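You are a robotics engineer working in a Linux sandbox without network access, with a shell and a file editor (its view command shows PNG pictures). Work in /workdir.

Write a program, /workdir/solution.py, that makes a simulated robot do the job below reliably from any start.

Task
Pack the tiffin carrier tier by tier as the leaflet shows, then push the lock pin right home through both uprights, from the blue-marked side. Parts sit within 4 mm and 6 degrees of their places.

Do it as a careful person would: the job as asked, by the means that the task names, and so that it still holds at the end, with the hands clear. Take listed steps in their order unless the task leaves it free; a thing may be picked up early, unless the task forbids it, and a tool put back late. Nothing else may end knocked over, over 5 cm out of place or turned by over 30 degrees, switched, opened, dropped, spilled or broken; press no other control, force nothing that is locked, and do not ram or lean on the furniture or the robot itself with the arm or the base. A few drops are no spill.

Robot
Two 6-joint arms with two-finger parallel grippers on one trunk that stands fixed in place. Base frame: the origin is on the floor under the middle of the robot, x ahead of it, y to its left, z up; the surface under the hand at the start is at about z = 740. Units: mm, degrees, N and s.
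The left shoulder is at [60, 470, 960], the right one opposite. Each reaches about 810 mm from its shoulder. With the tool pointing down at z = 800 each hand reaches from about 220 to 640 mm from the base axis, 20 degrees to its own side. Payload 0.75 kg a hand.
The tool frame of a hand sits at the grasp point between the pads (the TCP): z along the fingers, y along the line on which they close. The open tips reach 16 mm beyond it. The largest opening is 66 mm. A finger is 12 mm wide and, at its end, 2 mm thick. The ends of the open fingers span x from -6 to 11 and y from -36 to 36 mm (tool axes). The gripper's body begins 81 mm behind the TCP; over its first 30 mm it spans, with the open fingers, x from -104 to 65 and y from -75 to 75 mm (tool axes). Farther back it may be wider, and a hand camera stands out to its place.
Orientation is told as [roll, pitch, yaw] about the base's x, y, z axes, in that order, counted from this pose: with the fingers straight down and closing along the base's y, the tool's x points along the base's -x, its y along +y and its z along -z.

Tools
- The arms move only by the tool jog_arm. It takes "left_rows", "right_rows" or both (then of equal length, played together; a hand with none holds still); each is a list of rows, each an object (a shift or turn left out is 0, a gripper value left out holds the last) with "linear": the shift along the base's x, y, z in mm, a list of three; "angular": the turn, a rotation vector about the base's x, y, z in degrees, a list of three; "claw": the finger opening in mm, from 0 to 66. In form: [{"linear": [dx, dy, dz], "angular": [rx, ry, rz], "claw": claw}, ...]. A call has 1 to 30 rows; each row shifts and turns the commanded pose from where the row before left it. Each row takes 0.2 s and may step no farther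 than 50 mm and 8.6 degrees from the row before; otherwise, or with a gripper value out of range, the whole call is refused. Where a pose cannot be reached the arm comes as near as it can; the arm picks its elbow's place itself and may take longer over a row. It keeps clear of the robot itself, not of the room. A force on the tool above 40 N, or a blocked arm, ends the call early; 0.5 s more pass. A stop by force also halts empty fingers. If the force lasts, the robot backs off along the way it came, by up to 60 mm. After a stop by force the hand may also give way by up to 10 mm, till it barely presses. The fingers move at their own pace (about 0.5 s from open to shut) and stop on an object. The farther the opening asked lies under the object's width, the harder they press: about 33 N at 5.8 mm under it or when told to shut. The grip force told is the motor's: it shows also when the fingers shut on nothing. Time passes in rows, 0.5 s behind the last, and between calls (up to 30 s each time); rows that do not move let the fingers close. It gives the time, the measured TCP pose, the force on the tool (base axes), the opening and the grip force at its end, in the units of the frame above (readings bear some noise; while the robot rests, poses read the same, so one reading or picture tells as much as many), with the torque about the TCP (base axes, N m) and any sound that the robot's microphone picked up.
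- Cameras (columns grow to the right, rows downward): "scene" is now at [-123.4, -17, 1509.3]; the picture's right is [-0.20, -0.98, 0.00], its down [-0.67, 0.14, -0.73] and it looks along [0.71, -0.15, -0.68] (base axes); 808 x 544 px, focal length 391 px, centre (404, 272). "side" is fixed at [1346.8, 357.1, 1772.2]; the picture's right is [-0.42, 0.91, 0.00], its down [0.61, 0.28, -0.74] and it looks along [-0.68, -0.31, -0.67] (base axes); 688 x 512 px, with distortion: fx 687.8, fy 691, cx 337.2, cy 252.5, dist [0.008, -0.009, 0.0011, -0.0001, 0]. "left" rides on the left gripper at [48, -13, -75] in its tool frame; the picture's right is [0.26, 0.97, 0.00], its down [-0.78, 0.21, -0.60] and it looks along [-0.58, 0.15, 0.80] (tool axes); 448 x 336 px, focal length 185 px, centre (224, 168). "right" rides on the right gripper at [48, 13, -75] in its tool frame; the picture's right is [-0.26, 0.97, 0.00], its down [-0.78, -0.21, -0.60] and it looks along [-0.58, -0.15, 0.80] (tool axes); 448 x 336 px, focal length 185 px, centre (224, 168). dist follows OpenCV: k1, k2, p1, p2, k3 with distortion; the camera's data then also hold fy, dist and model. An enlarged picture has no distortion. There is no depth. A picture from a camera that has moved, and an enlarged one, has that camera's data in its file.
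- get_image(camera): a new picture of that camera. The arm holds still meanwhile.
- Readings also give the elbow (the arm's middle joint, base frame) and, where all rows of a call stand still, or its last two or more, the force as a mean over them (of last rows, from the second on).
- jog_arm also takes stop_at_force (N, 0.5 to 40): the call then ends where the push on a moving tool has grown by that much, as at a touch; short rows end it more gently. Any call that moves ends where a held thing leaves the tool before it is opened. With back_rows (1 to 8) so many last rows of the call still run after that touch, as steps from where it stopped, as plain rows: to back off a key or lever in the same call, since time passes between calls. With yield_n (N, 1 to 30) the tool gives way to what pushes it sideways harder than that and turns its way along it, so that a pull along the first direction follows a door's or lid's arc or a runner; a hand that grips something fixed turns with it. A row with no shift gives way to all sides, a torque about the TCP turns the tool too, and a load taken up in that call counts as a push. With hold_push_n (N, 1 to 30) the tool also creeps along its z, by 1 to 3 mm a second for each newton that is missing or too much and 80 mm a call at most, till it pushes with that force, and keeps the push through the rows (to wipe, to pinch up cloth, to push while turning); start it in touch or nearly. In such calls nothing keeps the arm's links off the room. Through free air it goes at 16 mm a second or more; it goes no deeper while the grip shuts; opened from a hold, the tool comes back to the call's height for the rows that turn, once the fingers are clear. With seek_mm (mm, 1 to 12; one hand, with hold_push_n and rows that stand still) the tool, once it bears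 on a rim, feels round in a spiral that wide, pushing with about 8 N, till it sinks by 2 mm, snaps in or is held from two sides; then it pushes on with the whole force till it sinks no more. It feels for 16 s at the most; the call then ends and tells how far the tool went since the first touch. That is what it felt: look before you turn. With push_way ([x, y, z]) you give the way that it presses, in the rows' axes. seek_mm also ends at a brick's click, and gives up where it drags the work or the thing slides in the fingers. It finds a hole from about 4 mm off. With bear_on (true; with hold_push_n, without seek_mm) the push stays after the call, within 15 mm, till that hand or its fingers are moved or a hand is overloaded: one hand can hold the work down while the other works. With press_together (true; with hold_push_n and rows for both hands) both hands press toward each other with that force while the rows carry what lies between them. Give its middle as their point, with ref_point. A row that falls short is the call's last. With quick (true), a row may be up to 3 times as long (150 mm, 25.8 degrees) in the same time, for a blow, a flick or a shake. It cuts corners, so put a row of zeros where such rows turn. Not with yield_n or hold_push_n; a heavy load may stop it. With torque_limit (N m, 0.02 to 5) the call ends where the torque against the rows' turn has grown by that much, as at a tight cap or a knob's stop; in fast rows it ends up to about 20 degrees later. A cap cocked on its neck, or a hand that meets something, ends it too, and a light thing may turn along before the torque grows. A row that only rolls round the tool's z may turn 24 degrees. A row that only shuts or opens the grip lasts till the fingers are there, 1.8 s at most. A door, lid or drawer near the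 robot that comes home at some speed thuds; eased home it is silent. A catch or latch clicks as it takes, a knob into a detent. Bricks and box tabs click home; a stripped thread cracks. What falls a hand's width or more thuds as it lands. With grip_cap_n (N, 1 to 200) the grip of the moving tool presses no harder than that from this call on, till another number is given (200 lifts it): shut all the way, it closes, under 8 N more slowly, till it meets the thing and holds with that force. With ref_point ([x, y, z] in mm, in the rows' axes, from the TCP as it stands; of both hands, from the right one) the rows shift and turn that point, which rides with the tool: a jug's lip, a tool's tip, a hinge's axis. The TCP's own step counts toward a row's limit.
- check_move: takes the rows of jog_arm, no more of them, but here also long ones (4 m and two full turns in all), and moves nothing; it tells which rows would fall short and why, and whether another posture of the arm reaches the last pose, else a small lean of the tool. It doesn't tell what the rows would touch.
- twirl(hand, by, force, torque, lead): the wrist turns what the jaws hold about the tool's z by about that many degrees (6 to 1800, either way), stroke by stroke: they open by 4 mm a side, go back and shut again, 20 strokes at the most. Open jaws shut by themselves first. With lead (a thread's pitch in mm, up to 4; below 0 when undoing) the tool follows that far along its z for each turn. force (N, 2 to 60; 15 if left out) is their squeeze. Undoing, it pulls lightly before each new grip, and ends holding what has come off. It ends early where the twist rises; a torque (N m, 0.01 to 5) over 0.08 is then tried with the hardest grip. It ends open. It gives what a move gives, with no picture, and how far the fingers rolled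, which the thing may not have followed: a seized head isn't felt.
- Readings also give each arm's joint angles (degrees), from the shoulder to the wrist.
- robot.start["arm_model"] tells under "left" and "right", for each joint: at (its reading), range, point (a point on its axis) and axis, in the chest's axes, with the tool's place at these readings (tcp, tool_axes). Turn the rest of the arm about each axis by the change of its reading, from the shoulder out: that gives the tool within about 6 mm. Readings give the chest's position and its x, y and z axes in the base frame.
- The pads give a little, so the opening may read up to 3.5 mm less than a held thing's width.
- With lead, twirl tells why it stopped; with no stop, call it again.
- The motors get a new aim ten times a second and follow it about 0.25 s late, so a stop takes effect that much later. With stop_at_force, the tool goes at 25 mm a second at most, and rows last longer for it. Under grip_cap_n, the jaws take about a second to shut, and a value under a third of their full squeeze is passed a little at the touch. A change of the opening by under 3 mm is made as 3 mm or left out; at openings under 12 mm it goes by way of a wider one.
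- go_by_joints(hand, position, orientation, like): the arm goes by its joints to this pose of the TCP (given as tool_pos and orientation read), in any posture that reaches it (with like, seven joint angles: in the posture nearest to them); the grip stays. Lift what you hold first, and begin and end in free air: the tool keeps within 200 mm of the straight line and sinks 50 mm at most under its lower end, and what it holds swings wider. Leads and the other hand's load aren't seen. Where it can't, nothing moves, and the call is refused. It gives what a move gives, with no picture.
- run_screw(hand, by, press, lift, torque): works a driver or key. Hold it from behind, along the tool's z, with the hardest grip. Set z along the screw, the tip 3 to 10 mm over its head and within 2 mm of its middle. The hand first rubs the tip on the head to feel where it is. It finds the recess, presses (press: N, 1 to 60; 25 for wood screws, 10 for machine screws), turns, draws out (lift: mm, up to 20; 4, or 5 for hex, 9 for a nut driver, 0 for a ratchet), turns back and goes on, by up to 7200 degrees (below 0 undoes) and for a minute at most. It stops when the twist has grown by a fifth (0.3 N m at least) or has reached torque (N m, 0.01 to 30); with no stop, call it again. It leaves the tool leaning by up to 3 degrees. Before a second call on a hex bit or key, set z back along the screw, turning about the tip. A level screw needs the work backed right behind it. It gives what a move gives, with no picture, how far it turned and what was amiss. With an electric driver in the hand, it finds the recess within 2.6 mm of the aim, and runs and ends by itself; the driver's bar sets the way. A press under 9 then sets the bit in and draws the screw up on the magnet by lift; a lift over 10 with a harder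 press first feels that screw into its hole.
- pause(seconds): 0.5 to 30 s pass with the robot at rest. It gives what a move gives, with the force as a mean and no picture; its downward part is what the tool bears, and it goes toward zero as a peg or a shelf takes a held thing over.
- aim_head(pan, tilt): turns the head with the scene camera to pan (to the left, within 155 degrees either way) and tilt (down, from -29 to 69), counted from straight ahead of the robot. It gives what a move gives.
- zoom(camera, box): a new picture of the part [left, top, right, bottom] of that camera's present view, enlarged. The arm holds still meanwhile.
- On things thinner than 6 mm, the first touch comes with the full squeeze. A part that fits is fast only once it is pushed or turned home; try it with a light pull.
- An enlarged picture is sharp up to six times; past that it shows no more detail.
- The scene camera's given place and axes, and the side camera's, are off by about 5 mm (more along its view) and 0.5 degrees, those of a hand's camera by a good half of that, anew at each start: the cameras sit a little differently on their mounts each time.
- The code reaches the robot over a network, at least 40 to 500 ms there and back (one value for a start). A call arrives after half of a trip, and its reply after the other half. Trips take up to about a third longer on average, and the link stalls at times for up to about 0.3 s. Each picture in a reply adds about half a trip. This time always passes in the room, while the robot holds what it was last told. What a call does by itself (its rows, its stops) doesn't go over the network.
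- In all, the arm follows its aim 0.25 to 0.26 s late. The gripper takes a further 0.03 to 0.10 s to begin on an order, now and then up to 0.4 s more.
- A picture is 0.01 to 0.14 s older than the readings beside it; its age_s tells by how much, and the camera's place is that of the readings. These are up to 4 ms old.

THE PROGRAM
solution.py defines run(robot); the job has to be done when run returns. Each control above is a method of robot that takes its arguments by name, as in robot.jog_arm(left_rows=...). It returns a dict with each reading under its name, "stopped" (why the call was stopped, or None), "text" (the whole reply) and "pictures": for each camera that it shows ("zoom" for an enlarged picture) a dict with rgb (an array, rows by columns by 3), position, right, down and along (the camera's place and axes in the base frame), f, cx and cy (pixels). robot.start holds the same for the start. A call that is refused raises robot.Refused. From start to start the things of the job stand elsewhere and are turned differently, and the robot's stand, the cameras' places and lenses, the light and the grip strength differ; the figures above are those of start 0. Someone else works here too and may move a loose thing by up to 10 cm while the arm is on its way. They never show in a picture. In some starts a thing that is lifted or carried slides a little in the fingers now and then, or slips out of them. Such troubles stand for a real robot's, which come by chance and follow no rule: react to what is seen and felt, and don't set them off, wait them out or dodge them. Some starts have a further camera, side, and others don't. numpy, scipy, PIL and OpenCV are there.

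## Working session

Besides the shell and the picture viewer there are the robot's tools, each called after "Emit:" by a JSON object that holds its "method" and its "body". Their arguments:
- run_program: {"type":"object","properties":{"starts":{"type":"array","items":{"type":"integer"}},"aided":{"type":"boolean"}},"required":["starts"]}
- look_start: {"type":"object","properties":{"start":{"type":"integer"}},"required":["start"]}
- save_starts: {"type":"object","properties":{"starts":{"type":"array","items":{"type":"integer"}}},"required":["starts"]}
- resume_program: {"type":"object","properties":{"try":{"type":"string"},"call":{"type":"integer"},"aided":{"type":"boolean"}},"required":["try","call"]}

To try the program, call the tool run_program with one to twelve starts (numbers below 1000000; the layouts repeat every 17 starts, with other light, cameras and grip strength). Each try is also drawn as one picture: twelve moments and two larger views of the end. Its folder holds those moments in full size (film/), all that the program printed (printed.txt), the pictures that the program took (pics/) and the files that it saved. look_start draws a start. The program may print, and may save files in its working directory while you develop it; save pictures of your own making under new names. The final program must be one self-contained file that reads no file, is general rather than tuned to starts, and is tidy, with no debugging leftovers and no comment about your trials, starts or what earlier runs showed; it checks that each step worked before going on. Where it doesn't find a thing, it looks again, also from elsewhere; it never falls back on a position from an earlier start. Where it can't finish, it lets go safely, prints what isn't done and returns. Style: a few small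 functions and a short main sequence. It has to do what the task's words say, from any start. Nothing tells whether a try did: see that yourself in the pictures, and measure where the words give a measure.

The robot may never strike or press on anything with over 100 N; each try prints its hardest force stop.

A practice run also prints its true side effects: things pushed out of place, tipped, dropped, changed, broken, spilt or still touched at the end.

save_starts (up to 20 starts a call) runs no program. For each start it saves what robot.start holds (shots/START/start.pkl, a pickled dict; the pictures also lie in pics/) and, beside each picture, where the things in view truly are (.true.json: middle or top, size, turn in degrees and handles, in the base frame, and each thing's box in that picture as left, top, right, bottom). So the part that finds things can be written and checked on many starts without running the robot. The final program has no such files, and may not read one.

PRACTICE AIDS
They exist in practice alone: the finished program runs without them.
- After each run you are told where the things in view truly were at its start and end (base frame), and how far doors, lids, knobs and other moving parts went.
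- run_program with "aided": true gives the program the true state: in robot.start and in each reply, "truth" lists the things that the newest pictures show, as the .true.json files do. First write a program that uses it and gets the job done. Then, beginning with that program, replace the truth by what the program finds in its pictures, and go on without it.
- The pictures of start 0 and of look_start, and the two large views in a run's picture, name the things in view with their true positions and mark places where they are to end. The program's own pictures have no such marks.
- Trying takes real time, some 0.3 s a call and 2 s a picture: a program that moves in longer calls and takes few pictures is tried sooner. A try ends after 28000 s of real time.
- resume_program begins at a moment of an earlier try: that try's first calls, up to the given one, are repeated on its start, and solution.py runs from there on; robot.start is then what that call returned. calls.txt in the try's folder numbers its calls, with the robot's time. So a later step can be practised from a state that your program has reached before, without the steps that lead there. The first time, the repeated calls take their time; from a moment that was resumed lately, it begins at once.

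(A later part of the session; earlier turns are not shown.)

```bash
cd /workdir && cat src/e_task.py
```

```text
# ------------------------------------------------------------------- planning

# A seat is a pose on a holder (None is the table). The pauses are distances on the way in.
Seat = namedtuple('Seat', 'holder place pauses cost')
Plan = namedtuple('Plan', 'cost arm part grip seat')
BACK_OFF, LIFT, ABOVE_FRAME = 75, 25, UPRIGHT_TOP + 12
SEAT_Z = {GREEN.name: 4.0, YELLOW.name: 47.0, RED.name: 90.0, LID.name: 133.0}
LEAFLET = (GREEN, RICE, YELLOW, POT, RED, CURRY, LID, PIN)


def seat_pose(seat, part, distance=0):
    place = seat.holder.pose() @ seat.place if seat.holder else seat.place
    return place @ (pose(x=-distance) if part.kind is PIN and seat.holder else pose(z=distance))


def seats_for(cell, kind):
    """The free places for this kind of part. Those in a tier make up for half of that tier's offset."""
    if kind is PIN:
        place = pose(UPRIGHT_X + 1.5 + PIN_HEAD, 0, HOLE_Z, rz=180)
        return [Seat(cell.frame, place, (176, 160, 147, 100, 50, 22, 9), 0)]
    if kind.name in SEAT_Z:
        holder, z = cell.frame, SEAT_Z[kind.name]
        places = [pose(z=z, rz=angle) for angle in range(0, 360, 15 if kind is LID else 180)]
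    else:
        holder = cell.packed(GREEN, YELLOW, RED)[-1]
        z = SEAT_Z[holder.kind.name] + FLOOR_Z
        places = [pose(rz=angle) @ pose(0, BOX_KNOB_Y + 0.3, FLOOR_Z) for angle in (0, 180)]
    if kind is POT:
        places = [pose(x, y, FLOOR_Z, rz=angle) for x, y, angle in product((24, -24), (24, -24), range(0, 360, 15))]
    halfway = pose(*position(inv(holder.pose()) @ cell.frame.pose())[:2] / 2)
    entry = ABOVE_FRAME - z
    pauses = (entry, entry - 20, 14) if kind.width == GREEN.width else (entry, 48, 22)
    taken = [position(inv(holder.pose()) @ part.pose()) for part in cell.packed(kind)]
    free = [place for place in places if all(norm(position(place) - other) > 20 for other in taken)]
    return [Seat(holder, halfway @ place, pauses, 0) for place in free]


def table_seats(cell, part, cost, movable=()):
    """Free places on the bare table, with any heading, the cheapest first."""
    room = cell.view.room([part, *movable], obstacles(cell, part, *movable))
    places = TableView.GRID[::4, ::4][room[::4, ::4] > part.kind.blob[0]]
    if not len(places):
        return []
    z = TABLE - min(part.shape.corners[:, 2].min(), 0)
    frames = poses([(*place, z, 0, 0, angle) for place in places for angle in range(-180, 180, 15)])
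    outline = part.shape.points[::len(part.shape.points) // 80]
    gaps = room[cell.view.cells(apply(frames, outline))].min(1)
    costs = np.where(gaps > 8, cost(frames) + (np.maximum(20 - gaps, 0) / 9) ** 2, np.inf)
    order = np.argsort(costs)[:np.isfinite(costs).sum()]
    return [Seat(None, frames[i], (40, 20), costs[i]) for i in np.r_[order[:100], order[100::len(order) // 600 + 1]]]


def obstacles(cell, *ignored):
    """Points on all things but these parts."""
    return np.vstack([cell.fences] + [apply(part.pose(), part.shape.points)
                                      for part in cell.known() if part not in ignored])


def clearance(arm, tool, opening, points):
    """The room that the gripper and forearm have from the points and the boards."""
    hand = hand_shape(round(opening))
    near = apply(inv(tool), points)
    near = near[(abs(near - (-25, 0, -110)) < (115, 100, 150)).all(1)]
    _, fore, _, _ = links(arm.shoulder, np.nan_to_num(arm.joints_at(tool)))
    along = apply(inv(fore), points)
    along[:, 0] -= np.clip(along[:, 0], 0, FOREARM)
    return min(hand.distance(near), norm(along, axis=1).min(initial=np.inf) - 40,
               apply(tool, hand.corners[hand.corners[:, 2] < 0])[:, 2].min() - TABLE - 9)


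def crowding(arm, tools, opening, points):
    """A cost for too little room at these tool poses."""
    room = 10
    for tool in tools:
        room = min(room, clearance(arm, tool, opening, points))
        if room < 1:
            return np.inf
    return ((10 - room) / 3.5) ** 2


def taking_strain(arm, tools):
    lifted, backed = pose(z=LIFT) @ tools, tools @ pose(z=-BACK_OFF)
    return np.maximum(arm.strain(tools), arm.strain(lifted)) + 0.2 * arm.strain(backed)


def taking_crowding(plan, points):
    tools = [plan.part.pose() @ plan.grip @ pose(z=-back) for back in (0, 30, BACK_OFF)]
    return crowding(plan.arm, tools + [pose(z=70) @ tools[-1]], plan.part.kind.width + 16, points)


def putting_crowding(plan, points):
    entry, near, home = (seat_pose(plan.seat, plan.part, distance) @ plan.grip
                         for distance in plan.seat.pauses[:2] + (0,))
    tools = [home, *between(home, near, 28), *between(near, plan.arm.within_reach(entry, 0.7), 40)]
    return crowding(plan.arm, tools, plan.part.kind.width + 10, points)


def options(arm, part, seats, taking):
    """All plans within this arm's reach; their cost leaves out the room around the hand."""
    in_hand = taking and part.holder is arm
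    grips, costs = map(np.array, zip(*([(inv(part.pose()) @ arm.pose(), 0)] if in_hand else part.kind.grips)))
    if taking and not in_hand:
        costs = costs + taking_strain(arm, part.pose() @ grips)
    grips, costs = grips[np.isfinite(costs)], costs[np.isfinite(costs)]
    if not seats or not len(grips):
        return []
    costs = costs[:, None] + [seat.cost for seat in seats]
    for share in (0, 1):
        ends = np.array([seat_pose(seat, part, seat.pauses[1] * share) for seat in seats])
        costs = costs + arm.strain(ends @ grips[:, None], reserve=0.4 if in_hand else 1) / 2
    return [Plan(costs[g, s], arm, part, grips[g], seats[s]) for g, s in np.argwhere(np.isfinite(costs))]


def choose(cell, parts, seats, arms=None, taking=True):
    """The least awkward way to take one of the parts to one of the seats, or None."""
    plans = [plan for part in parts for arm in arms or ([part.holder] if part.holder else cell.arms)
             for plan in options(arm, part, seats, taking)]
    points = {part: obstacles(cell, part) for part in parts}
    best, limit, known = None, np.inf, {}
    for plan in sorted(plans, key=lambda plan: plan.cost):
        cost = plan.cost
        if cost > limit:
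            break
        ends = [(taking_crowding, plan.part.pose())] * (taking and not plan.part.holder)
        for crowded, place in ends + [(putting_crowding, seat_pose(plan.seat, plan.part))]:
            key = crowded, plan.arm, plan.part, ((place @ plan.grip).round(2) + 0).tobytes()
            if cost < limit:
                known[key] = known[key] if key in known else crowded(plan, points[plan.part])
                cost += known[key]
        if cost < limit:
            best, limit = plan._replace(cost=cost), cost - 0.1
    return best


def aside(cell, parts, cost):
    """The best way to stand one of the parts on a free spot of the table, or None."""
    plans = [choose(cell, [part], table_seats(cell, part, cost)) for part in parts]
    return min(filter(None, plans), key=lambda plan: plan.cost, default=None)


def out_of_way(cell, parts, frame):
    """The best way to stand one of the parts well off this place of the frame, yet near it."""
    return aside(cell, parts, lambda frames: np.where(apart(frames, frame) < 170, np.inf,
                                                      ((apart(frames, frame) - 260) / 80) ** 2))


def frame_cost(cell, frames):
    """How hard packing is with the frame here: both arms have to reach it, the right one its blue side."""
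    left, right = (apart(frames, arm.stand()) for arm in cell.arms)
    turned = abs((heading(frames) + 105 + 180) % 360 - 180)
    pin_entry_x = (frames @ pose(x=260))[..., 0, 3]
    excess = [(left - 580) / 25, (right - 525) / 25, (turned - 15) / 12, (205 - pin_entry_x) / 12]
    return (np.maximum(excess, 0) ** 2).sum(0)


def frame_plan(cell):
    """A move towards having the empty frame where it is easy to pack, or None if it can stay."""
    def in_way(frames):
        return np.array([apart(frames, part.pose()) < 85 + part.shape.radius for part in small])

    frame, held, small = cell.frame, cell.held(), cell.known(RICE, CURRY, POT)
    stands = frame is not held and lean(frame.pose()) < 2
    worth = frame_cost(cell, frame.pose()) - 2 - 2 * frame.moves if stands else np.inf
    if worth < 0:
        return None
    if frame is not held:
        seats = table_seats(cell, frame, lambda frames: frame_cost(cell, frames) + 1.5 * in_way(frames).sum(0), small)
        if not seats or seats[0].cost > worth:
            return None
        blocking = [held] if held else [part for part, blocks in zip(small, in_way(seats[0].place)) if blocks]
        plan = out_of_way(cell, blocking, seats[0].place)
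        if plan or held:
            return plan
    seats = table_seats(cell, frame, lambda frames: frame_cost(cell, frames))
    return choose(cell, [frame], [seat for seat in seats if seat.cost < worth])


def packing_plan(cell, kind):
    """The way to pack one more of this kind: straight, or by way of the table for another hand or grip."""
    def second_move(frames):
        costs = [plan.cost + taking_strain(plan.arm, frames @ plan.grip) for plan in seconds]
        return np.where(apart(frames, cell.frame.pose()) < 150, np.inf, np.min(costs, axis=0))

    loose = [part for part in cell.known(kind) if not part.holder]
    parts = [cell.held()] if cell.held() else [part for part in loose if in_frame(cell, part.pose())] or loose
    seats = seats_for(cell, kind)
    straight = choose(cell, parts, seats)
    if straight and straight.cost < 5:
        return straight
    seconds = list(filter(None, (choose(cell, parts[:1], seats, [arm], taking=False) for arm in cell.arms)))
    detour = aside(cell, parts, second_move) if seconds else None
    if detour and (not straight or detour.cost + 2 + 3 * detour.part.moves < straight.cost):
        return detour
    return straight


def next_plan(cell, kind):
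    held = cell.held()
    plan = None if cell.packed(GREEN) else frame_plan(cell)
    if not plan and held and held.kind is not kind:
        return out_of_way(cell, [held], cell.frame.pose())
    return plan or packing_plan(cell, kind)


# --------------------------------------------------------------------- moving

def in_frame(cell, place, reach=70):
    return cell.frame.known and not cell.frame.holder and apart(place, cell.frame.pose()) < reach


def withdraw(cell, arm, lift=0):
    """Draw the hand and its load straight out of the frame; anywhere else, just lift them so far."""
    part = cell.held(arm)
    way = np.array([0.0, 0, lift])
    if in_frame(cell, arm.pose(), 110):
        lowest = part.pose()[2, 3] if part else arm.pose()[2, 3] - FINGER_Z
        way[2] = max(lift, TABLE + ABOVE_FRAME - lowest)
    if part and part.kind is PIN and cell.frame.known:
        x, y, z = position(inv(cell.frame.pose()) @ part.pose() @ pose(PIN_TIP))
        if abs(x) < UPRIGHT_X + 25 and np.hypot(y, z - HOLE_Z) < 10:
            way = -part.pose()[:3, 0] * max(UPRIGHT_X + 20 - x, 0)
    if norm(way) > 8:
        arm.move(pose(*way) @ arm.pose(), step=6, free=False)


def raised(arm, tool, height):
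    """The tool pose moved up so high, drawn in towards the shoulder as far as need be."""
    inward = np.r_[arm.shoulder[:2] - position(tool)[:2], 0]
    for share in (0, 0.02, 0.04, 0.06, 0.09, 0.12, 0.16, 0.2, 0.25, -0.1, -0.2):
        high = pose(*share * inward) @ pose(z=max(TABLE + height - tool[2, 3], 0)) @ tool
        if np.isfinite(arm.strain(high, reserve=0.3)):
            return high
    return tool


def arch(arm, goal, height):
    """Postures that go straight up, across at that height, and straight down to the goal."""
    up, over = raised(arm, arm.pose(), height), raised(arm, goal, height)
    path = np.vstack([arm.joints_at(between(arm.pose(), up, 20)), joint_path(*arm.joints_at(np.array([up, over]))),
                      arm.joints_at(between(over, goal, 20))])
    return path[np.isfinite(path).all(1)]


def tightness(cell, arm, path, opening):
    """A cost for the room that the hand and its load lack along a path."""
    part = cell.held(arm)
    points, cost = obstacles(cell, part), 0
    for joints in path:
        tool = arm.pose_at(joints)
        room = clearance(arm, tool, opening, points)
        if part:
            near = apply(inv(tool @ inv(arm.pose()) @ part.pose()), points)
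            room = min(room, part.shape.distance(near[norm(near, axis=1) < part.shape.size + 25]))
        cost += max(22 - room, 0) + 5 * max(3 - room, 0)
    return cost


def travel(cell, arm, goal, opening=None):
    """Go to a tool pose in the lowest arch that clears all things, with the other arm parked."""
    if np.isinf(arm.strain(goal, reserve=0)):
        raise Trouble('the %s arm cannot reach that far' % arm.hand)
    withdraw(cell, arm)
    best, least = None, np.inf
    for height in (100, 140, 190, 240, 280, 320) if cell.frame.known else (320,):
        if 0.15 * height < least:
            path = arch(arm, goal, height)
            cost = 0.15 * height + tightness(cell, arm, path, max(opening or 0, arm.opening))
            if cost < least:
                best, least = path, cost
    arm.follow(best)
    if opening:
        arm.claw(opening)


def park(cell, arm):
    """Take an arm out of the head camera's way; with a load, to above where that came from."""
    goal = pose(210, 600 * arm.side, TABLE + 350, rz=40 * arm.side) @ pose(ry=-10) @ DOWN
    if cell.held(arm):
        goal = raised(arm, arm.origin, 240 if in_frame(cell, arm.origin, 200) else 150)
    if arm.miss(goal) > 40:
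        travel(cell, arm, goal)


# -------------------------------------------------------- taking and putting

def gripped(arm, part):
    """Whether the fingers have closed on something as wide as the part."""
    return max(1, part.kind.width - 5) < arm.opening < part.kind.width + 6


def check_hold(cell, part):
    """Measure how a part lies in the hand, where it may have slid."""
    for shift, cameras in ((0.5, [part.holder.camera]), (4, [part.holder.camera, cell.head])):
        part.loosen(shift, 2.5 * shift)
        if gripped(part.holder, part) and any([cell.look(camera, part)[0] for camera in cameras]):
            return
    raise Trouble('the %s is not seen in the hand' % part.kind.name)


def reach_for(cell, arm, part, grip, tolerance):
    """Look at a part from the hand, then go to this tool pose on it."""
    part.loosen(0.3, 0.3)
    if cell.look(arm.camera, part) != [True]:
        part.lose()
        raise Trouble('the %s is not under the hand' % part.kind.name)
    arm.settle(part.pose() @ grip, tolerance)


def pick(cell, arm, part, grip):
    """Take a part. Fingers that meet something wider try again higher up; those that meet nothing, deeper."""
    wide, back = part.kind.width + 16, 0
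    park(cell, cell.arms[arm is cell.arms[0]])
    travel(cell, arm, part.pose() @ grip @ pose(z=-BACK_OFF), opening=wide)
    if not arm.calibrated:
        cell.calibrate(arm)
    for distance in (35, 0):
        reach_for(cell, arm, part, grip @ pose(z=-distance), 3)
    for _ in range(3):
        reach_for(cell, arm, part, grip @ pose(z=-back), 1.6)
        arm.claw(0)
        if gripped(arm, part):
            arm.origin = arm.pose()
            part.set(part.pose(), 2, holder=arm)
            withdraw(cell, arm, LIFT)
            return check_hold(cell, part)
        back += 1.7 if arm.opening > part.kind.width else -1.7
        arm.claw(wide)
    raise Trouble('the %s cannot be gripped' % part.kind.name)


def tool_for(arm, part, seat, distance):
    return seat_pose(seat, part, distance) @ inv(part.pose()) @ arm.pose()


def watch(cell, arm, part, seat, shift):
    """Measure the part against the frame and its top tier, which may all have shifted that much."""
    marks = [cell.frame] + cell.packed(GREEN, YELLOW, RED)[-1:] if seat.holder else []
    for thing in marks[:1] + [part]:
        thing.loosen(shift, 1.5 * shift)
    things = marks + [part]
    for thing, *seen in zip(things, cell.look(arm.camera, *things), cell.look(cell.head, *things)):
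        if marks and not any(seen) and (thing is part or False in seen):
            raise Trouble('the %s is not where it was expected' % thing.kind.name)


def line_up(cell, arm, part, seat, distance, tolerance):
    """Bring the held part to a point on its way in, looking until it is there; whether it came near enough."""
    for look in range(5):
        goal, points = tool_for(arm, part, seat, distance), apply(inv(arm.pose()) @ part.pose(), part.shape.corners[::7])
        way = position(seat_pose(seat, part, 1)) - position(seat_pose(seat, part))
        miss = arm.miss(goal, points, way)
        if miss < 1.3 * tolerance or look == 4 or np.isinf(arm.strain(goal, reserve=0.1)):
            return miss < 3 * tolerance
        arm.settle(goal, tolerance, points, way)
        watch(cell, arm, part, seat, 0.3)


def seated(part, seat, sideways, along):
    off = twist(seat_pose(seat, part), part.pose()) * part.kind.freedom
    if part.kind is PIN:
        return abs(off[0]) < 0.6 * along and norm(off[1:3]) < 4 and norm(off[3:]) < 2.5
    return norm(off[:2]) < sideways and abs(off[2]) < along and norm(off[3:5]) < along and abs(off[5]) < 4.5


def go_home(cell, arm, part, seat):
    """Go the last stretch, with another go if the part sticks. The pin is pushed; the others are eased in."""
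    for goes_left in (2, 1, 0):
        line_up(cell, arm, part, seat, seat.pauses[-1], 1.2)
        arm.move(tool_for(arm, part, seat, -4 if part.kind is PIN else 2), step=2.5, free=part.kind is not PIN)
        watch(cell, arm, part, seat, 1)
        if seated(part, seat, sideways=6, along=3.5 if part.kind is PIN and goes_left else 8):
            return part.kind is PIN or line_up(cell, arm, part, seat, 2.5, 1.0)
        arm.move(tool_for(arm, part, seat, seat.pauses[-1]), step=4, free=False)
    raise Trouble('the %s does not go home' % part.kind.name)


def let_go(cell, arm, part):
    """Open as wide as there is room, and lift the hand off the part."""
    points = obstacles(cell, part)
    openings = [part.kind.width + spare for spare in (18, 14, 10, 7)]
    arm.claw(next((wide for wide in openings if clearance(arm, arm.pose(), wide, points) > 2.5), openings[-1]))
    if part.kind is FRAME:
        part.set(level(part.pose(), TABLE), 2.5 * FLAT)
    else:
        part.set(part.pose(), 2.5)
    part.moves += 1
    arm.move(pose(z=45) @ arm.pose(), step=5, free=False)


def set_down(cell, arm, part, seat):
    """Stand the held part on the table."""
    cell.stale = True
    travel(cell, arm, arm.within_reach(tool_for(arm, part, seat, seat.pauses[0]), 0.7))
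    for distance in (seat.pauses[1], seat.pauses[1] / 2, -2.5):
        watch(cell, arm, part, seat, 1.5)
        arm.move(tool_for(arm, part, seat, distance), step=4, free=distance > 0)
    let_go(cell, arm, part)
    watch(cell, arm, part, seat, 1)


def put_in(cell, arm, part, seat):
    """Pack the held part. It counts as packed once it is seen in its seat with the hand off it."""
    def entry(higher):
        return arm.within_reach(pose(z=higher) @ tool_for(arm, part, seat, seat.pauses[0]), 0.7)

    travel(cell, arm, entry(30 if part.kind is PIN else 0))
    check_hold(cell, part)
    watch(cell, arm, part, seat, 0.5)
    arm.settle(entry(0), 3)
    for distance in seat.pauses[1:-1]:
        if not line_up(cell, arm, part, seat, distance, 1.0 if part.kind is PIN and distance in (160, 22) else 2):
            raise Trouble('the %s cannot be lined up' % part.kind.name)
    go_home(cell, arm, part, seat)
    let_go(cell, arm, part)
    watch(cell, arm, part, seat, 1.2)
    if not seated(part, seat, sideways=min(2.1 + 0.3 * part.moves, 3.2), along=3.5):
        raise Trouble('the %s is not seated' % part.kind.name)
    rest = part.pose() if part.kind is PIN else level(part.pose(), seat_pose(seat, part)[2, 3])
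    part.set(rest, 0.8 * FLAT, seat.holder)


def unload(cell, part):
    """Free the hand without a drop: on a free spot of the table, else where the part came from."""
    arm = part.holder
    if arm.opening < 1:
        return part.lose()
    plan = cell.view and out_of_way(cell, [part], cell.frame.pose())
    if plan:
        return set_down(cell, arm, part, plan.seat)
    cell.stale = True
    travel(cell, arm, pose(z=LIFT) @ arm.origin)
    arm.move(arm.origin, step=4, free=False)
    let_go(cell, arm, part)


# ------------------------------------------------------------------- the task

def regroup(cell):
    """Make sure of what is in the hand, take the arms aside and look over the table."""
    if cell.held():
        try:
            check_hold(cell, cell.held())
        except Trouble:
            unload(cell, cell.held())
    for arm in cell.arms:
        park(cell, arm)
    cell.survey()


def search_for(cell, kind):
    """Look closely for missing parts: with the head, then with the free hands from above the table."""
    if cell.find_all(cell.head, cell.overview(cell.head), kind, thorough=True):
        return
    for arm in [arm for arm in cell.arms[::-1] if not cell.held(arm)]:
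        for x, y in ((300, 430), (450, 430), (430, 130), (300, 130)):
            lookout = pose(x, y * arm.side, TABLE + 290, rz=-20 * arm.side) @ DOWN
            travel(cell, arm, arm.within_reach(lookout, 0.7))
            if cell.find_all(arm.camera, cell.overview(arm.camera), kind, thorough=True):
                return park(cell, arm)
        park(cell, arm)
    raise Stuck('a %s is nowhere to be seen' % kind.name)


def step(cell, kind):
    """Take or put one part, on the way to having one more of this kind packed."""
    if cell.stale:
        regroup(cell)
    for needed in filter(cell.missing, (FRAME, kind)):
        search_for(cell, needed)
    plan = next_plan(cell, kind)
    if not plan and cell.held():
        unload(cell, cell.held())
    if not plan:
        raise Trouble('there is no way to pack the %s' % kind.name)
    if not plan.part.holder:
        pick(cell, plan.arm, plan.part, plan.grip)
    else:
        (put_in if plan.seat.holder else set_down)(cell, plan.arm, plan.part, plan.seat)


def pack(cell, kind):
    """Pack all parts of a kind, looking anew after any trouble."""
    patience = 6 + 2 * kind.count
    for _ in range(50):
        try:
            step(cell, kind)
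        except (Trouble, cell.robot.Refused) as trouble:
            print('Looking again:', trouble)
            cell.stale, patience = True, patience - 1
        if len(cell.packed(kind)) == kind.count:
            return
        if not patience:
            break
    raise Stuck('packing the %s did not work out' % kind.name)


def stand_clear(cell):
    """Set down what is still in a hand and take both arms aside."""
    for _ in range(3):
        try:
            if cell.held():
                unload(cell, cell.held())
            for arm in cell.arms:
                park(cell, arm)
            return
        except (Trouble, cell.robot.Refused) as trouble:
            print('While standing clear:', trouble)


def report(cell):
    undone = [kind.name for kind in LEAFLET if len(cell.packed(kind)) < kind.count]
    if undone:
        print('Not packed:', ', '.join(undone))
    elif False in cell.look(cell.head, cell.frame, *cell.packed(LID, PIN)):
        print('The carrier was packed and locked, but does not look so at the end.')
    else:
        print('The carrier is packed and locked.')


def run(robot):
    cell = Cell(robot)
    try:
        for kind in LEAFLET:
            pack(cell, kind)
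    except Stuck as reason:
        print('Giving up:', reason)
    stand_clear(cell)
    report(cell)
```

```bash
cd /workdir && cat src/d_cell.py && cat dev/hook.py && cat build.sh
```

```text
# -------------------------------------------------------------------- looking

FAIR_FIT, GOOD_FIT, SURE_FIT = 0.5, 0.58, 0.7


class Cell:
    """The robot and all that it knows about the table."""

    def __init__(self, robot):
        self.robot, self.belief = robot, Belief()
        self.arms = [Arm(hand, robot, self.belief) for hand in ('left', 'right')]
        robot.aim_head(pan=0, tilt=50)
        self.head = Camera('scene', robot.get_image(camera='scene')['pictures']['scene'], self.belief)
        self.stock = [Part(kind, self.belief) for kind in KINDS for _ in range(kind.count)]
        self.frame, self.fences, self.view, self.stale = self.stock[0], np.zeros((0, 3)), None, True

    def known(self, *kinds):
        return [part for part in self.stock if part.root().known and any(part.kind is kind for kind in kinds or KINDS)]

    def missing(self, kind):
        return [part for part in self.stock if part.kind is kind and not part.known]

    def packed(self, *kinds):
        return [part for kind in kinds for part in self.stock if part.kind is kind and part.root() is not part]

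    def held(self, arm=None):
        return next((part for part in self.stock if part.holder in ([arm] if arm else self.arms)), None)

    def blockers(self, camera, part):
        shapes = [(other.shape, other.pose()) for other in self.known() if other is not part]
        for arm in self.arms:
            shapes += [(arm.fingers(), arm.pose())] if arm is camera.arm else arm.shapes()
        return [(shape, inv(camera.pose()) @ place) for shape, place in shapes]

    def relation(self, camera, part):
        """The part's pose before the camera, and the keys that it depends on."""
        return lambda: inv(camera.pose()) @ part.pose(), camera.keys() + part.keys()

    def spread(self, camera, part):
        predict, keys = self.relation(camera, part)
        return self.belief.spread(predict, keys) + fit_floor(predict()) + 0.15 * np.eye(6)

    def picture(self, camera, parts):
        """An enlarged picture of wherever these parts may be."""
        pixels = []
        for part in parts:
            root = np.linalg.cholesky(self.spread(camera, part))
            frames = inv(camera.pose()) @ part.pose() @ poses(2.5 * np.r_[root.T, -root.T])
            pixels.append(camera.lens.project(apply(frames, part.shape.corners)).reshape(-1, 2))
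        pixels = np.vstack(pixels)
        return camera.zoom(self.robot, pixels.min(0) - 4, pixels.max(0) + 4)

    def fit(self, camera, picture, part, wider=0):
        spread = self.spread(camera, part) + np.diag(np.square(wider * part.freedom()))
        return fit_shape(picture, part.shape, inv(camera.pose()) @ part.pose(), spread, self.blockers(camera, part))

    def measure(self, camera, picture, part):
        """Update a part from a picture: True if it is seen, False if it is not there, None if hidden."""
        predict, keys = self.relation(camera, part)
        fit = self.fit(camera, picture, part)
        shown = fit.count
        if shown < 30:
            return None
        for wider in (6, 0, 9):
            if fit.score < GOOD_FIT:
                other = self.fit(camera, picture, part, wider)
                fit = other if other.score > fit.score + 0.01 * wider else fit
        change = twist(predict(), fit.pose)
        jumped = change @ solve(self.spread(camera, part), change) > 30
        if fit.score < (GOOD_FIT if jumped else FAIR_FIT):
            return False if shown >= 60 else None
        if jumped:
            part.root().loosen(6, 6)
        self.belief.update(predict, keys, fit)
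        return True

    def look(self, camera, *parts):
        picture = self.picture(camera, parts)
        return [self.measure(camera, picture, part) for part in parts]

    def calibrate(self, arm):
        """Find how a hand's camera sits, from its picture of the fingertips."""
        def predict():
            return inv(arm.camera.pose()) @ arm.pose()

        pixels = arm.camera.lens.project(apply(predict(), arm.fingers().points))
        picture = arm.camera.zoom(self.robot, pixels.min(0) - 15, pixels.max(0) + 15)
        fit = fit_shape(picture, arm.fingers(), predict(), self.belief.spread(predict, [arm.camera]), [], solid=False)
        if fit.score > SURE_FIT:
            self.belief.update(predict, [arm.camera], fit)
            arm.calibrated = True

    def find(self, camera, part, places, tilts=(0, 7)):
        """Try to find a part about one of these places on a line of sight: turned any way, level or tilted."""
        kind = part.kind
        middle = apply(inv(camera.pose()), places[-1:] + (0, 0, 0.4 * kind.shape.corners[:, 2].max()))[0]
        pixel, half = camera.lens.project(middle), 0.8 * (kind.shape.size + 40) * camera.lens.focal / middle[2]
        picture, best = camera.zoom(self.robot, pixel - half, pixel + half), None
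        enough = len(kind.shape.points) / 2 if camera.arm else 60
        for tilt, place in product(tilts, places):
            height = 0.2 if kind is FRAME and not tilt else 4 + tilt / 3
            spread = np.array([13, 13, height, tilt + 0.1, tilt + 0.1, 90 / len(kind.headings)])
            for angle in kind.headings:
                part.set(pose(*place, rz=angle), spread)
                fit = self.fit(camera, picture, part)
                likely = fit.count >= enough and -20 < (camera.pose() @ fit.pose)[2, 3] - place[2] < 30
                if likely and fit.score > (best[0].score + 0.002 * tilt if best else GOOD_FIT):
                    best = fit, place, spread
            if best and best[0].score > SURE_FIT:
                break
        part.lose()
        twins = [other for other in self.known() if other.kind.width == kind.width]
        if not best or any(norm(twist(camera.pose() @ best[0].pose, other.pose())[:3]) < 15 for other in twins):
            return False
        fit, place, spread = best
        part.set(level(camera.pose() @ fit.pose, place[2]), spread)
        self.belief.update(*self.relation(camera, part), fit)
        if kind is FRAME:
            self.face_blue(camera, picture)
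        return True

    def face_blue(self, camera, picture):
        """Turn the frame's axes so that +x is the blue-marked side."""
        band = np.array([list(product([UPRIGHT_X], range(-6, 7, 2), range(140, 155, 2)))], float)
        blues = []
        for angle in (0, 180):
            points = apply(inv(camera.pose()) @ self.frame.pose() @ pose(rz=angle), band)
            red, _, blue = picture.sample(picture.rgb, points)[0].T
            blues.append(np.log((blue + 8) / (red + 8)).mean())
        if blues[1] > blues[0]:
            self.frame.set(self.frame.pose() @ pose(rz=180), 3 * self.frame.freedom())
            self.measure(camera, picture, self.frame)

    def places(self, camera, kind, spot, thorough):
        """Where a part may stand whose patch shows at that spot: on the table or, if thorough, on other things."""
        ray = position(camera.pose()) - spot
        rest = np.r_[spot[:2], TABLE + (0 if kind is FRAME else 18 if kind is PIN else 5)]
        if not thorough:
            return rest[None]
        if kind is FRAME:
            return rest + np.outer((0, -30, -60, 30), ray * (1, 1, 0) / ray[2])
        top = 5 + (TIER_HEIGHT - 5) * len(self.packed(GREEN, YELLOW, RED))
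        stacked = rest + np.outer((max(top - 42, 0), top, 150), ray / ray[2])
        near = [place for place in stacked for frame in self.known(FRAME) if apart(pose(*place), frame.pose()) < 100]
        return np.array([rest, rest + 25 * ray / ray[2], *near])

    def find_all(self, camera, picture, kind, thorough=False):
        """Try the likeliest patches of the kind's colour; whether all of its parts are known then."""
        top = self.packed(GREEN, YELLOW, RED)[-1:] if kind is FRAME else []
        view = TableView(picture, camera.pose(), self.known(kind) if thorough else self.known())
        misses = 0
        for spot in view.blobs(top[0].kind, top[0].pose()[2, 3] - TABLE) if top else view.blobs(kind, 0):
            if not self.missing(kind) or misses == 4:
                break
            places = self.places(camera, kind, spot, thorough)
            misses += not self.find(camera, self.missing(kind)[0], places, (0, 7, 20) if thorough else (0, 7))
        return not self.missing(kind)

    def overview(self, camera):
        return Picture(self.robot.get_image(camera=camera.name)['pictures'][camera.name])

    def survey(self):
        """Check the parts that lie loose, and look for those that are missing."""
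        for part in self.known():
            just_moved = part is self.frame and part.moves and not self.packed(GREEN)
            if not part.holder and (just_moved or self.look(self.head, part) == [False]):
                self.find(self.head, part, position(part.pose())[None])
        picture = self.overview(self.head)
        for kind in filter(self.missing, KINDS):
            self.find_all(self.head, picture, kind)
        self.view = TableView(picture, self.head.pose(), self.known())
        self.fences, self.stale = np.vstack([self.view.leaflet(), self.view.basket()]), False


# ---- development logging
import time as _time, traceback as _tb, pickle as _pk, builtins as _bi
np.set_printoptions(precision=1,suppress=True,linewidth=220)
_L=open('log.txt','w'); _S=dict(n=0,truth={},pic=None,t=0,data=None,cell=None,fits=[],draw=[])
def _log(*a): _bi.print('%3d %4.0f'%(_S['n'],_S['t']),*a,file=_L,flush=True)
def print(*a): _log('PRINT',*a); _bi.print(_S['n'],*a)
_N={'frame':'tiffin frame','lid':'tiffin lid'}
def _true(part):
    T=part.pose(); k=part.kind; c=T@np.r_[{'frame':(0,0,89.5),'lid':(0,0,13),'rice box':(0,3.1,17),'curry box':(0,3.1,17),'chutney pot':(0,0,17),'lock pin':(78,0,0)}.get(k.name,(0,0,24)),1]
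    ts=_S['truth'].get(_N.get(k.name,k.name))
    if not ts: return 'at %s h%.0f l%.0f'%(position(T),heading(T),lean(T))
    t=min(ts,key=lambda t:norm(t['centre']-c[:3])); m=180 if 'tier' in k.name else 360
    return 'err %s h%.1f l%.1f/%d'%(c[:3]-t['centre'],((heading(T)-t['yaw']+m/2)%m-m/2)*(len(k.headings)>1),lean(T),t['tilt'])
def _flush():
    if _S['data'] is None: return
    im=_S['data']['rgb'].astype(float); im=np.ascontiguousarray((np.clip(im/max(np.percentile(im,98),1),0,1)**.8*255).astype(np.uint8))
    if _S['draw']:
        for u,ok in _S['draw']:
            for p in u-.5: cv2.circle(im,tuple(int(v) for v in np.round(p*16)),14,(255,0,255) if ok else (0,255,255),-1,cv2.LINE_AA,4)
        cv2.putText(im,str(_S['pic']),(4,18),0,.6,(255,255,0),2); cv2.imwrite('o%04d.jpg'%_S['pic'],im[...,::-1],[1,80])
    _S['draw']=[]; _S['data']=None
class _Robot:
    def __init__(s,r): s.r=r; s.start=r.start; s.Refused=r.Refused
    def __getattr__(s,name):
        def f(**k):
            r=getattr(s.r,name)(**k); _S['n']+=1; _S['t']=r.get('t',_S['t'])
            if r.get('truth'):
                d={}
                for t in r['truth']: d.setdefault(t['name'],[]).append(t)
                _S['truth'].update(d)
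            if r['pictures'] and name in('zoom','get_image'):
                _flush(); _S['data']=list(r['pictures'].values())[0]; _S['pic']=_S['n']
            if name=='jog_arm':
                ex=[l for l in r['text'].split('\n') if not l.startswith(('left_','right_','chest','head','t:','left j','right j','taken'))]
                if ex: _log('TEXT',ex)
                h='left' if 'left_rows' in k else 'right'; _S['F']=r[h+'_force']
            return r
        return f
def _wrap(obj,name,before=None,after=None):
    f=obj[name] if isinstance(obj,dict) else getattr(obj,name)
    def g(*a,**k):
        if before: before(*a,**k)
        r=f(*a,**k)
        if after: after(r,*a,**k)
        return r
    obj.__setitem__(name,g) if isinstance(obj,dict) else setattr(obj,name,g)
_G=globals()
_fs=fit_shape
def fit_shape(picture,shape,start,spread,blockers,solid=True):
    r=_fs(picture,shape,start,spread,blockers,solid)
    _S['fits'].append((r,picture,shape,start,spread,blockers,solid)); return r
def _show(tag,ok,part=None,camera=None):
    F=_S['fits']; _S['fits']=[]
    if not F: return
    r,pic,shape,start,spread,blockers,solid=max(F,key=lambda f:f[0].score)
    P,_=visible(pic,shape,r.pose,blockers+[(shape,r.pose)]*solid); _S['draw'].append((pic.project(apply(r.pose,P)),ok))
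    _log('  ',tag,ok,'sc',' '.join('%.2f'%x for x in sorted([f[0].score for f in F])[::-1][:3]),'n',r.count,'d',twist(start,r.pose),_true(part) if part else '')
    names={id(k.shape):k.name for k in KINDS}
    _REC.append(dict(pic=_S['pic'],tag=tag,ok=ok,kind=names.get(id(shape)),start=start,spread=spread,pose=r.pose,score=r.score,blockers=[(names.get(id(s)) or s.tag,T) for s,T in blockers],truth=dict(_S['truth']),cam=camera.pose() if camera else None,f=pic.focal,c=pic.centre))
_REC=[]
_hs=hand_shape
def hand_shape(o,f=False):
    s=_hs(o,f); s.tag=(o,f); return s
forearm_shape().tag='forearm'
def lean(frame): return np.degrees(np.arccos(np.clip(frame[2, 2], -1, 1)))
def _dump(cell,name):
    st=dict(stock=[(p.known,p.known and p.pose(),p.holder and (p.holder.hand if isinstance(p.holder,Arm) else cell.stock.index(p.holder)),p.moves) for p in cell.stock],fences=cell.fences,
        arms=[(a.joints,a.opening,[cell.belief[k].copy() for k in a.keys()]) for a in cell.arms],view=cell.view and (cell.view.picture.rgb.astype(np.uint8),cell.view.picture.focal,cell.view.picture.centre,cell.view.camera,{cell.stock.index(p):np.packbits(o) for p,o in cell.view.outlines.items()}))
    _pk.dump(st,open(name,'wb'))
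_wrap(Cell,'measure',after=lambda r,s,c,p,part:_show('%s/%s'%(c.name,part.kind.name),r,part,c))
_wrap(Cell,'find',after=lambda r,s,c,part,places,tilts=0:_show('find %s %s %s x%d'%(c.name,part.kind.name,places[0],len(places)),bool(r),part if r else None,c))
_wrap(Cell,'calibrate',after=lambda r,s,arm:_show('fingers',arm.calibrated))
_wrap(Cell,'__init__',after=lambda r,s,robot:_S.update(cell=s))
_wrap(Cell,'survey',after=lambda r,s:(_log('SURVEY missing',[p.kind.name for p in s.stock if not p.known],'fences',len(s.fences)),_dump(s,'cell%04d.pkl'%_S['n'])))
_wrap(Arm,'follow',after=lambda r,s,path,free=True:_log(' move',s.hand,len(path),'to',position(s.pose()),'miss',position(s.pose())-position(s.pose_at(path[-1])),twist(s.pose_at(path[-1]),s.pose())[3:],'q',s.joints.round(),'F',_S['F'],'o',s.opening))
_SERVO=[]
_wrap(Arm,'follow',before=lambda s,path,free=True:_S.update(b=dict(j0=s.joints.copy(),way0=s.way.copy(),trim0=s.trim.copy())),after=lambda r,s,path,free=True:_SERVO.append(dict(_S['b'],n=_S['n'],hand=s.hand,path=np.array(path),free=free,j1=s.joints.copy(),way1=s.way.copy(),aim=joints_for(s.shoulder,s.aim),held=(_S['cell'].held(s) or None) and _S['cell'].held(s).kind.name,F=_S['F'])))
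_wrap(Arm,'claw',after=lambda r,s,o:_log(' claw',o,s.opening))
def _pl(p): return p and ('%.1f'%p.cost,p.part.kind.name,p.arm.hand,'lean %.0f'%(180-lean(p.grip)),position(p.part.pose()),position(seat_pose(p.seat,p.part)),'%.0f'%heading(seat_pose(p.seat,p.part)),'in' if p.seat.holder else 'table %.1f'%p.seat.cost)
_wrap(_G,'choose',after=lambda p,cell,parts,seats,*a,**k:_log('  choose',parts[0].kind.name,len(seats),_pl(p),k or ''))
_wrap(_G,'next_plan',before=lambda *a:_S.update(c0=_time.process_time()),after=lambda p,cell,kind:(_log('PLAN',_pl(p),'cpu %.0f'%(_time.process_time()-_S['c0'])),(not p or p.cost>5) and _dump(cell,'cell%04d.pkl'%_S['n'])))
_wrap(_G,'tightness',after=lambda r,*a:_log('  tight %.0f'%r))
_wrap(_G,'seated',after=lambda r,part,seat,**k:_log('SEATED' if k['sideways']<6 else 'seated',part.kind.name,r,twist(seat_pose(seat,part),part.pose()),'TRUE',[(t['centre'],t['yaw'],t['tilt'],t['foot_top_z']) for n in ('tiffin frame',_N.get(part.kind.name,part.kind.name)) for t in _S['truth'].get(n,[]) if norm(t['centre'][:2]-position(part.pose())[:2])<90]))
for _n in('pick','put_in','set_down','let_go','regroup','park','line_up','unload','search_for'): _wrap(_G,_n,before=lambda *a,_n=_n,**k:_log(_n.upper(),*[x.kind.name if isinstance(x,Part) else x for x in a if isinstance(x,(Part,int,float))]))
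_run=run
def run(robot):
    t0=_time.time(); c0=_time.process_time()
    try: _run(_Robot(robot))
    except BaseException:
        _log(_tb.format_exc()); _bi.print(_tb.format_exc()[-120:])
    _flush(); _pk.dump(_REC,open('rec.pkl','wb')); _pk.dump(_SERVO,open('servo.pkl','wb')); _log('END real %.0f cpu %.0f'%(_time.time()-t0,_time.process_time()-c0))
#!/bin/sh
cd /workdir; cat src/[a-e]_*.py > core.py
if [ "$1" = final ]; then cp core.py solution.py; else cat core.py dev/hook.py $1 > solution.py; fi
python3 -m py_compile solution.py && wc -l core.py
```

```bash
cd /workdir && cat src/a_geometry.py
```

```text
"""Pack the tiffin carrier tier by tier and lock it with its pin.

Parts are found by colour and measured by fitting their edges in the pictures.
One Kalman filter holds their poses together with the errors of the arms and
cameras, so every close look also corrects the reach. Units: mm and degrees.
"""
from collections import namedtuple
from functools import lru_cache
from itertools import product

import cv2
import numpy as np
from numpy.linalg import inv, norm, solve
from scipy.spatial import ConvexHull
from scipy.spatial.transform import Rotation

TABLE = 740.0
DOWN = np.diag([-1.0, 1.0, -1.0, 1.0])


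class Trouble(Exception):
    """A step did not work out, but may after a new look."""


class Stuck(Exception):
    """The job cannot be finished."""


# ---------------------------------------------------------------------- poses

def poses(twists):
    """4x4 poses from rows of a shift and a rotation vector."""
    twists = np.asarray(twists, float)
    out = np.zeros(twists.shape[:-1] + (4, 4))
    spin = Rotation.from_rotvec(np.radians(twists[..., 3:]).reshape(-1, 3))
    out[..., :3, :3] = spin.as_matrix().reshape(out[..., :3, :3].shape)
    out[..., :3, 3] = twists[..., :3]
    out[..., 3, 3] = 1
    return out


def pose(x=0, y=0, z=0, rx=0, ry=0, rz=0):
    out = np.eye(4)
    out[:3, :3] = cv2.Rodrigues(np.radians([float(rx), float(ry), float(rz)]))[0]
    out[:3, 3] = x, y, z
    return out


def twist(start, end):
    """The shift and rotation vector from one pose to another, in the axes of the first."""
    step = inv(start) @ end
    return np.r_[step[:3, 3], np.degrees(Rotation.from_matrix(step[:3, :3]).as_rotvec())]


def apply(frames, points):
    return points @ np.swapaxes(frames[..., :3, :3], -1, -2) + frames[..., None, :3, 3]


def position(frame):
    return frame[:3, 3]


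def apart(frames, other):
    """The level distance between poses."""
    return norm(frames[..., :2, 3] - other[:2, 3], axis=-1)


def heading(frames):
    return np.degrees(np.arctan2(frames[..., 1, 0], frames[..., 0, 0]))


def lean(frame):
    return np.degrees(np.arccos(min(frame[2, 2], 1)))


def level(frame, z):
    """The pose set upright at that height."""
    return pose(*position(frame)[:2], z, rz=heading(frame))


def between(start, end, step):
    """Poses on the straight way, about step mm apart, without the start."""
    way = twist(start, end)
    count = int(max(norm(way[:3]) / step, 3 * norm(way[3:]) / step)) + 1
    return start @ poses(np.linspace(0, 1, count + 1)[1:, None] * way)


def circle(radius, z, count):
    angle = np.arange(count) * 2 * np.pi / count
    return np.c_[radius * np.cos(angle), radius * np.sin(angle), np.full(count, z)]


# --------------------------------------------------------------------- shapes

class Shape:
    """Edge samples to look for in pictures, and convex blocks that hide things and take up room."""

    def __init__(self):
        self.samples, self.blocks = [], []

    def line(self, start, end, count, radius=0):
        """A straight edge or, with a radius, the two outlines of a cylinder about it."""
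        way = np.subtract(end, start)
        for share, side in product((np.arange(count) + 0.5) / count, {radius, -radius}):
            self.samples.append(np.r_[start + share * way, way / norm(way), side])

    def ring(self, radius, z, count, bead=0):
        """A round edge or, with a bead, the outer outline of a tube of that radius along it."""
        self.samples += [(x, y, z, -y / radius, x / radius, 0, bead) for x, y, _ in circle(radius, z, count)]

    def cuboid(self, xs, ys, zs):
        self.blocks.append(list(product(xs, ys, zs)))

    def drum(self, *rims):
        self.blocks.append(np.vstack([circle(radius, z, 20) for radius, z in rims]))

    def wall(self, inner, outer, zs):
        piece = np.array(list(product((inner + 0.3, outer - 0.4), (-7, 7), zs)))
        self.blocks += [apply(pose(rz=angle), piece) for angle in range(0, 360, 12)]

    def finish(self, placed=np.eye(4)):
        samples = np.array(self.samples).reshape(-1, 7)
        self.points = apply(placed, samples[:, :3])
        self.tangents = samples[:, 3:6] @ placed[:3, :3].T
        self.radii = samples[:, 6:]
        self.blocks = [apply(placed, np.array(block, float)) for block in self.blocks]
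        faces = [np.unique(ConvexHull(block).equations.round(4), axis=0) for block in self.blocks]
        self.faces = np.vstack(faces).astype(np.float32)
        self.first_faces = np.cumsum([0] + [len(f) for f in faces[:-1]])
        self.corners = np.vstack(self.blocks)
        self.size, self.radius = norm(self.corners, axis=1).max(), norm(self.corners[:, :2], axis=1).max()
        return self

    def edges(self, eye):
        """The edge samples as they lie for an eye at that place."""
        sight = eye - self.points
        sight -= self.tangents * (sight * self.tangents).sum(1, keepdims=True)
        distance = norm(sight, axis=1, keepdims=True)
        sight, sine = sight / distance, np.clip(self.radii / distance, -1, 1)
        return self.points + self.radii * (np.cross(self.tangents, sight) * np.sqrt(1 - sine ** 2) + sight * sine)

    def heights(self, points):
        return points.astype(np.float32) @ self.faces[:, :3].T + self.faces[:, 3]

    def distance(self, points):
        """The least distance of the points from the blocks, negative inside."""
        if not len(points):
            return np.inf
        return np.maximum.reduceat(self.heights(points), self.first_faces, 1).min()

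    def hides(self, points, eye):
        near, far = self.heights(points) + 0.35, self.heights(eye) + 0.35
        with np.errstate(all='ignore'):
            crossing = near / (near - far)
        enter = np.maximum.reduceat(np.where(near > 0, np.where(far > 0, 2, crossing), 0), self.first_faces, 1)
        leave = np.minimum.reduceat(np.where((far > 0) & (near <= 0), crossing, 1), self.first_faces, 1)
        return (enter < leave).any(1)


UPRIGHT_X, UPRIGHT_TOP, HOLE_Z = 69.0, 179.0, 164.2
TIER_HEIGHT, FLOOR_Z, BOX_KNOB_Y = 48.0, 6.0, 25.8
PIN_HEAD, PIN_TIP = 13.0, 169.0
FINGER_X, FINGER_Z = 2.5, 16.4


def frame_shape():
    """The blue upright stands on the +x side."""
    shape = Shape()
    for radius, z in ((64, 3.7), (61, 8.5), (57.8, 8.5), (57, 3.7)):
        shape.ring(radius, z, 48)
    shape.drum((64, 0), (64, 3.7))
    shape.wall(57.8, 61, (3, 8.5))
    for end, side in product((1, -1), (1, -1)):
        faces = (end * (UPRIGHT_X - 1.5), end * (UPRIGHT_X + 1.5))
        outline = ((side * 9, 0), (side * 9, 171.5), (side * 4.2, UPRIGHT_TOP), (0, UPRIGHT_TOP))
        for x in faces:
            shape.line((x, side * 9, 10), (x, side * 9, 171), 28)
            shape.line((x, *outline[1]), (x, *outline[2]), 4)
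            shape.line((x, *outline[2]), (x, *outline[3]), 2)
            shape.line((x, side * 4.25, HOLE_Z - 4.25), (x, side * 4.25, HOLE_Z + 4.25), 4)
            shape.line((x, -4.25, HOLE_Z + side * 4.25), (x, 4.25, HOLE_Z + side * 4.25), 4)
        shape.blocks.append([(x, y, z) for x in faces for y, z in outline + ((-side, 0),)])
    return shape.finish()


def tier_shape(dividers):
    """The forks and the first divider lie along x."""
    shape = Shape()
    for radius, z, count in ((60, TIER_HEIGHT, 72), (57.9, TIER_HEIGHT, 72), (60, 4.8, 48), (57, FLOOR_Z, 48)):
        shape.ring(radius, z, count)
    shape.line((0, 0, 5), (0, 0, TIER_HEIGHT), 8, radius=60)
    shape.drum((55, 0), (58, FLOOR_Z))
    shape.wall(57.9, 60, (4.8, TIER_HEIGHT))
    for angle in dividers:
        for side in (0.8, -0.8):
            shape.line(*apply(pose(rz=angle), np.array([(-56, side, 20), (56, side, 20)])), 20)
        shape.blocks.append(apply(pose(rz=angle), np.array(list(product((-57, 57), (-0.8, 0.8), (0, 20))))))
    for end, side in product((1, -1), (1, -1)):
        for y in (side * 10.2, side * 13.8):
            shape.line((end * 60, y, 38), (end * 76, y, 38), 5)
            shape.line((end * 60, y, 26), (end * 76, y, 26), 3)
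            shape.line((end * 76, y, 26), (end * 76, y, 38), 3)
        shape.cuboid((end * 59, end * 76), (side * 10.2, side * 13.8), (26, 38))
    return shape.finish()


def with_knob(shape, foot, bulge, top):
    """Add a knob with these three rims, each a radius and a height."""
    for rim in (foot, bulge, top):
        shape.ring(*rim, int(bulge[0] * 2))
    shape.line((0, 0, foot[1]), (0, 0, bulge[1]), 5, radius=(foot[0] + bulge[0]) / 2)
    shape.drum(foot, bulge, top)
    return shape.finish()


def box_shape():
    """The knob stands on the z axis and the round side faces +y."""
    shape = Shape()
    angle = np.radians(np.linspace(3, 177, 13))
    outline = np.c_[55 * np.cos(angle), 55 * np.sin(angle) - BOX_KNOB_Y]
    for z, share in ((21, 4), (17.8, 2), (3.5, 1)):
        for i in range(len(outline)):
            shape.line((*outline[i - 1], z), (*outline[i], z), share if i else 8 * share)
    shape.blocks.append([(*corner, z) for corner in outline for z in (3.5, 21)])
    return with_knob(shape, (6.45, 21), (7.4, 31.7), (6, 34))


def pot_shape():
    shape = Shape()
    for radius, z, count in ((20.9, 20.9, 48), (21, 17.9, 32), (20.8, 3.3, 16)):
        shape.ring(radius, z, count)
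    shape.line((0, 0, 4), (0, 0, 18), 4, radius=20.9)
    shape.drum((20.8, 3.3), (21, 20.9))
    return with_knob(shape, (6.45, 20.9), (7.45, 31.8), (6, 34))


def lid_shape():
    shape = Shape()
    shape.ring(60, 6, 96, bead=0.8)
    shape.drum((54, 0), (60.6, 5.3), (60.3, 6.6))
    return with_knob(shape, (11.7, 7), (13.2, 23), (11.9, 26))


def pin_shape():
    """The middle of the head is the origin and the tip lies on the +x side."""
    shape = Shape()
    shape.line((0, 0, PIN_HEAD), (0, 0, PIN_TIP - 6), 40, radius=2.9)
    shape.line((0, 0, 3 - PIN_HEAD), (0, 0, PIN_HEAD - 3), 10, radius=12)
    for radius, z, count in ((9, -PIN_HEAD, 24), (9, PIN_HEAD, 24), (1, PIN_TIP, 8)):
        shape.ring(radius, z, count)
    shape.drum((9, -PIN_HEAD), (12, 3 - PIN_HEAD), (12, PIN_HEAD - 3), (9, PIN_HEAD))
    shape.drum((2.9, PIN_HEAD), (2.9, PIN_TIP - 6), (1, PIN_TIP))
    return shape.finish(pose(ry=90))


@lru_cache(maxsize=None)
def hand_shape(opening, fingers_only=False):
    """The gripper in its tool frame; the edge samples outline the fingertips for its own camera."""
    shape = Shape()
    for side in (1, -1):
        front, back = (np.array([x, side * opening / 2, FINGER_Z]) for x in (5.25, -5.25))
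        shape.line(front, front + (5.3, side * 15.1, -30), 16)
        shape.line(back, back + (-10.5, side * 2.8, -30), 16)
        shape.line(front, back, 5)
        sections = ((5.5, FINGER_Z, (0, 2)), (28.5, -48, (4, 27)), (28.5, -58, (5, 27)), (20, -74, (5, 27)))
        shape.blocks.append([(end * x, side * (opening / 2 + y), z)
                             for x, z, ys in sections for y in ys for end in (1, -1)])
    if not fingers_only:
        shape.cuboid((-24, 24), (-75, 75), (-101, -73))
        shape.cuboid((20, 63), (-24, 24), (-98, -72))
        shape.cuboid((-113, -25), (-23, 23), (-140, -88))
        shape.cuboid((-40, 34), (-40, 40), (-235, -96))
    return shape.finish(pose(x=FINGER_X))


@lru_cache(maxsize=None)
def forearm_shape():
    shape = Shape()
    shape.cuboid((-40, 340), (-48, 48), (-48, 48))
    return shape.finish()


# ---------------------------------------------------------------------- parts

def grip_at(point, roll, tilt, depth):
    """The tool pose that has the point between its pads, so far up from the fingertips."""
    return pose(*point, rz=roll) @ pose(ry=tilt) @ DOWN @ pose(-FINGER_X, 0, depth - FINGER_Z)


def knob_grips(z):
    """Tool poses in the part's frame, each with how awkward it is."""
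    return [(grip_at((0, 0, z), roll, tilt, 7.3 - abs(tilt) / 18), (tilt / 20) ** 2)
            for roll in range(0, 360, 15) for tilt in (0, 12, -12, 24, -24, 35, -35, 45, -45)]


def wall_grips():
    return [(pose(rz=middle + aside) @ grip_at((59, 0, 36), roll, tilt, 11), (tilt / 10) ** 2 + (aside / 30) ** 2)
            for middle, aside, roll, tilt in product((90, -90), range(-40, 41, 10), (90, -90), (0, 10, -10, 20, -20))]


def upright_grips():
    return [(grip_at((x, 0, 156), roll, tilt, 8 + abs(tilt) / 5), (tilt / 20) ** 2)
            for x, roll, tilt in product((UPRIGHT_X, -UPRIGHT_X), (90, -90), range(-45, 46, 15))]


def pin_grips():
    return [(grip_at((-3, 0, 0), roll, tilt, 3.3 - abs(tilt) / 15), (tilt / 15) ** 2 + (roll > 0))
            for roll, tilt in product((0, 180), range(-30, 31, 10))]


# Colours are logarithms relative to the table's: brightness, red over green, blue over green.
# The blob is the radius and the height of the coloured patch; width is what the fingers close on.
# Freedom tells which of the three shifts and three turns make a difference to a part.
Kind = namedtuple('Kind', 'name count shape colour blob headings freedom grips width')
PALE, STEEL = (0.3, -0.15, 0.3), (0.15, -0.14, 0.33)
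COLOUR_SLACK = {PALE: (0.25, 0.09, 0.12), STEEL: (0.35, 0.08, 0.11)}
ANY, ROUND, FLAT = np.ones(6), np.array([1, 1, 1, 1, 1, 0.01]), np.array([1, 1, 0.05, 0.02, 0.02, 1])
EVERY_30, EVERY_90 = range(0, 360, 30), range(0, 360, 90)
FRAME = Kind('frame', 1, frame_shape(), STEEL, (58, 4), range(0, 180, 15), ANY, upright_grips(), 3)
GREEN = Kind('green tier', 1, tier_shape([0]), (-0.38, -0.68, 0.04), (62, 36), range(0, 180, 30), ANY, wall_grips(), 2)
YELLOW = GREEN._replace(name='yellow tier', shape=tier_shape([0, 90]), colour=(-0.25, 0.02, -0.65))
RED = GREEN._replace(name='red tier', colour=(-0.75, 0.73, 0.18))
LID = Kind('lid', 1, lid_shape(), PALE, (58, 14), EVERY_90, ROUND, knob_grips(17), 26)
RICE = Kind('rice box', 2, box_shape(), PALE, (30, 26), EVERY_30, ANY, knob_grips(29), 15)
CURRY = RICE._replace(name='curry box', colour=(-0.31, 0.29, -0.49))
POT = Kind('chutney pot', 4, pot_shape(), (-0.46, -0.48, -0.42), (21, 26), EVERY_90, ROUND, knob_grips(29), 15)
PIN = Kind('lock pin', 1, pin_shape(), (-0.48, -0.66, 0.84), (13, 21), EVERY_30, np.roll(ROUND, -2), pin_grips(), 24)
KINDS = (FRAME, GREEN, YELLOW, RED, LID, CURRY, RICE, POT, PIN)
```

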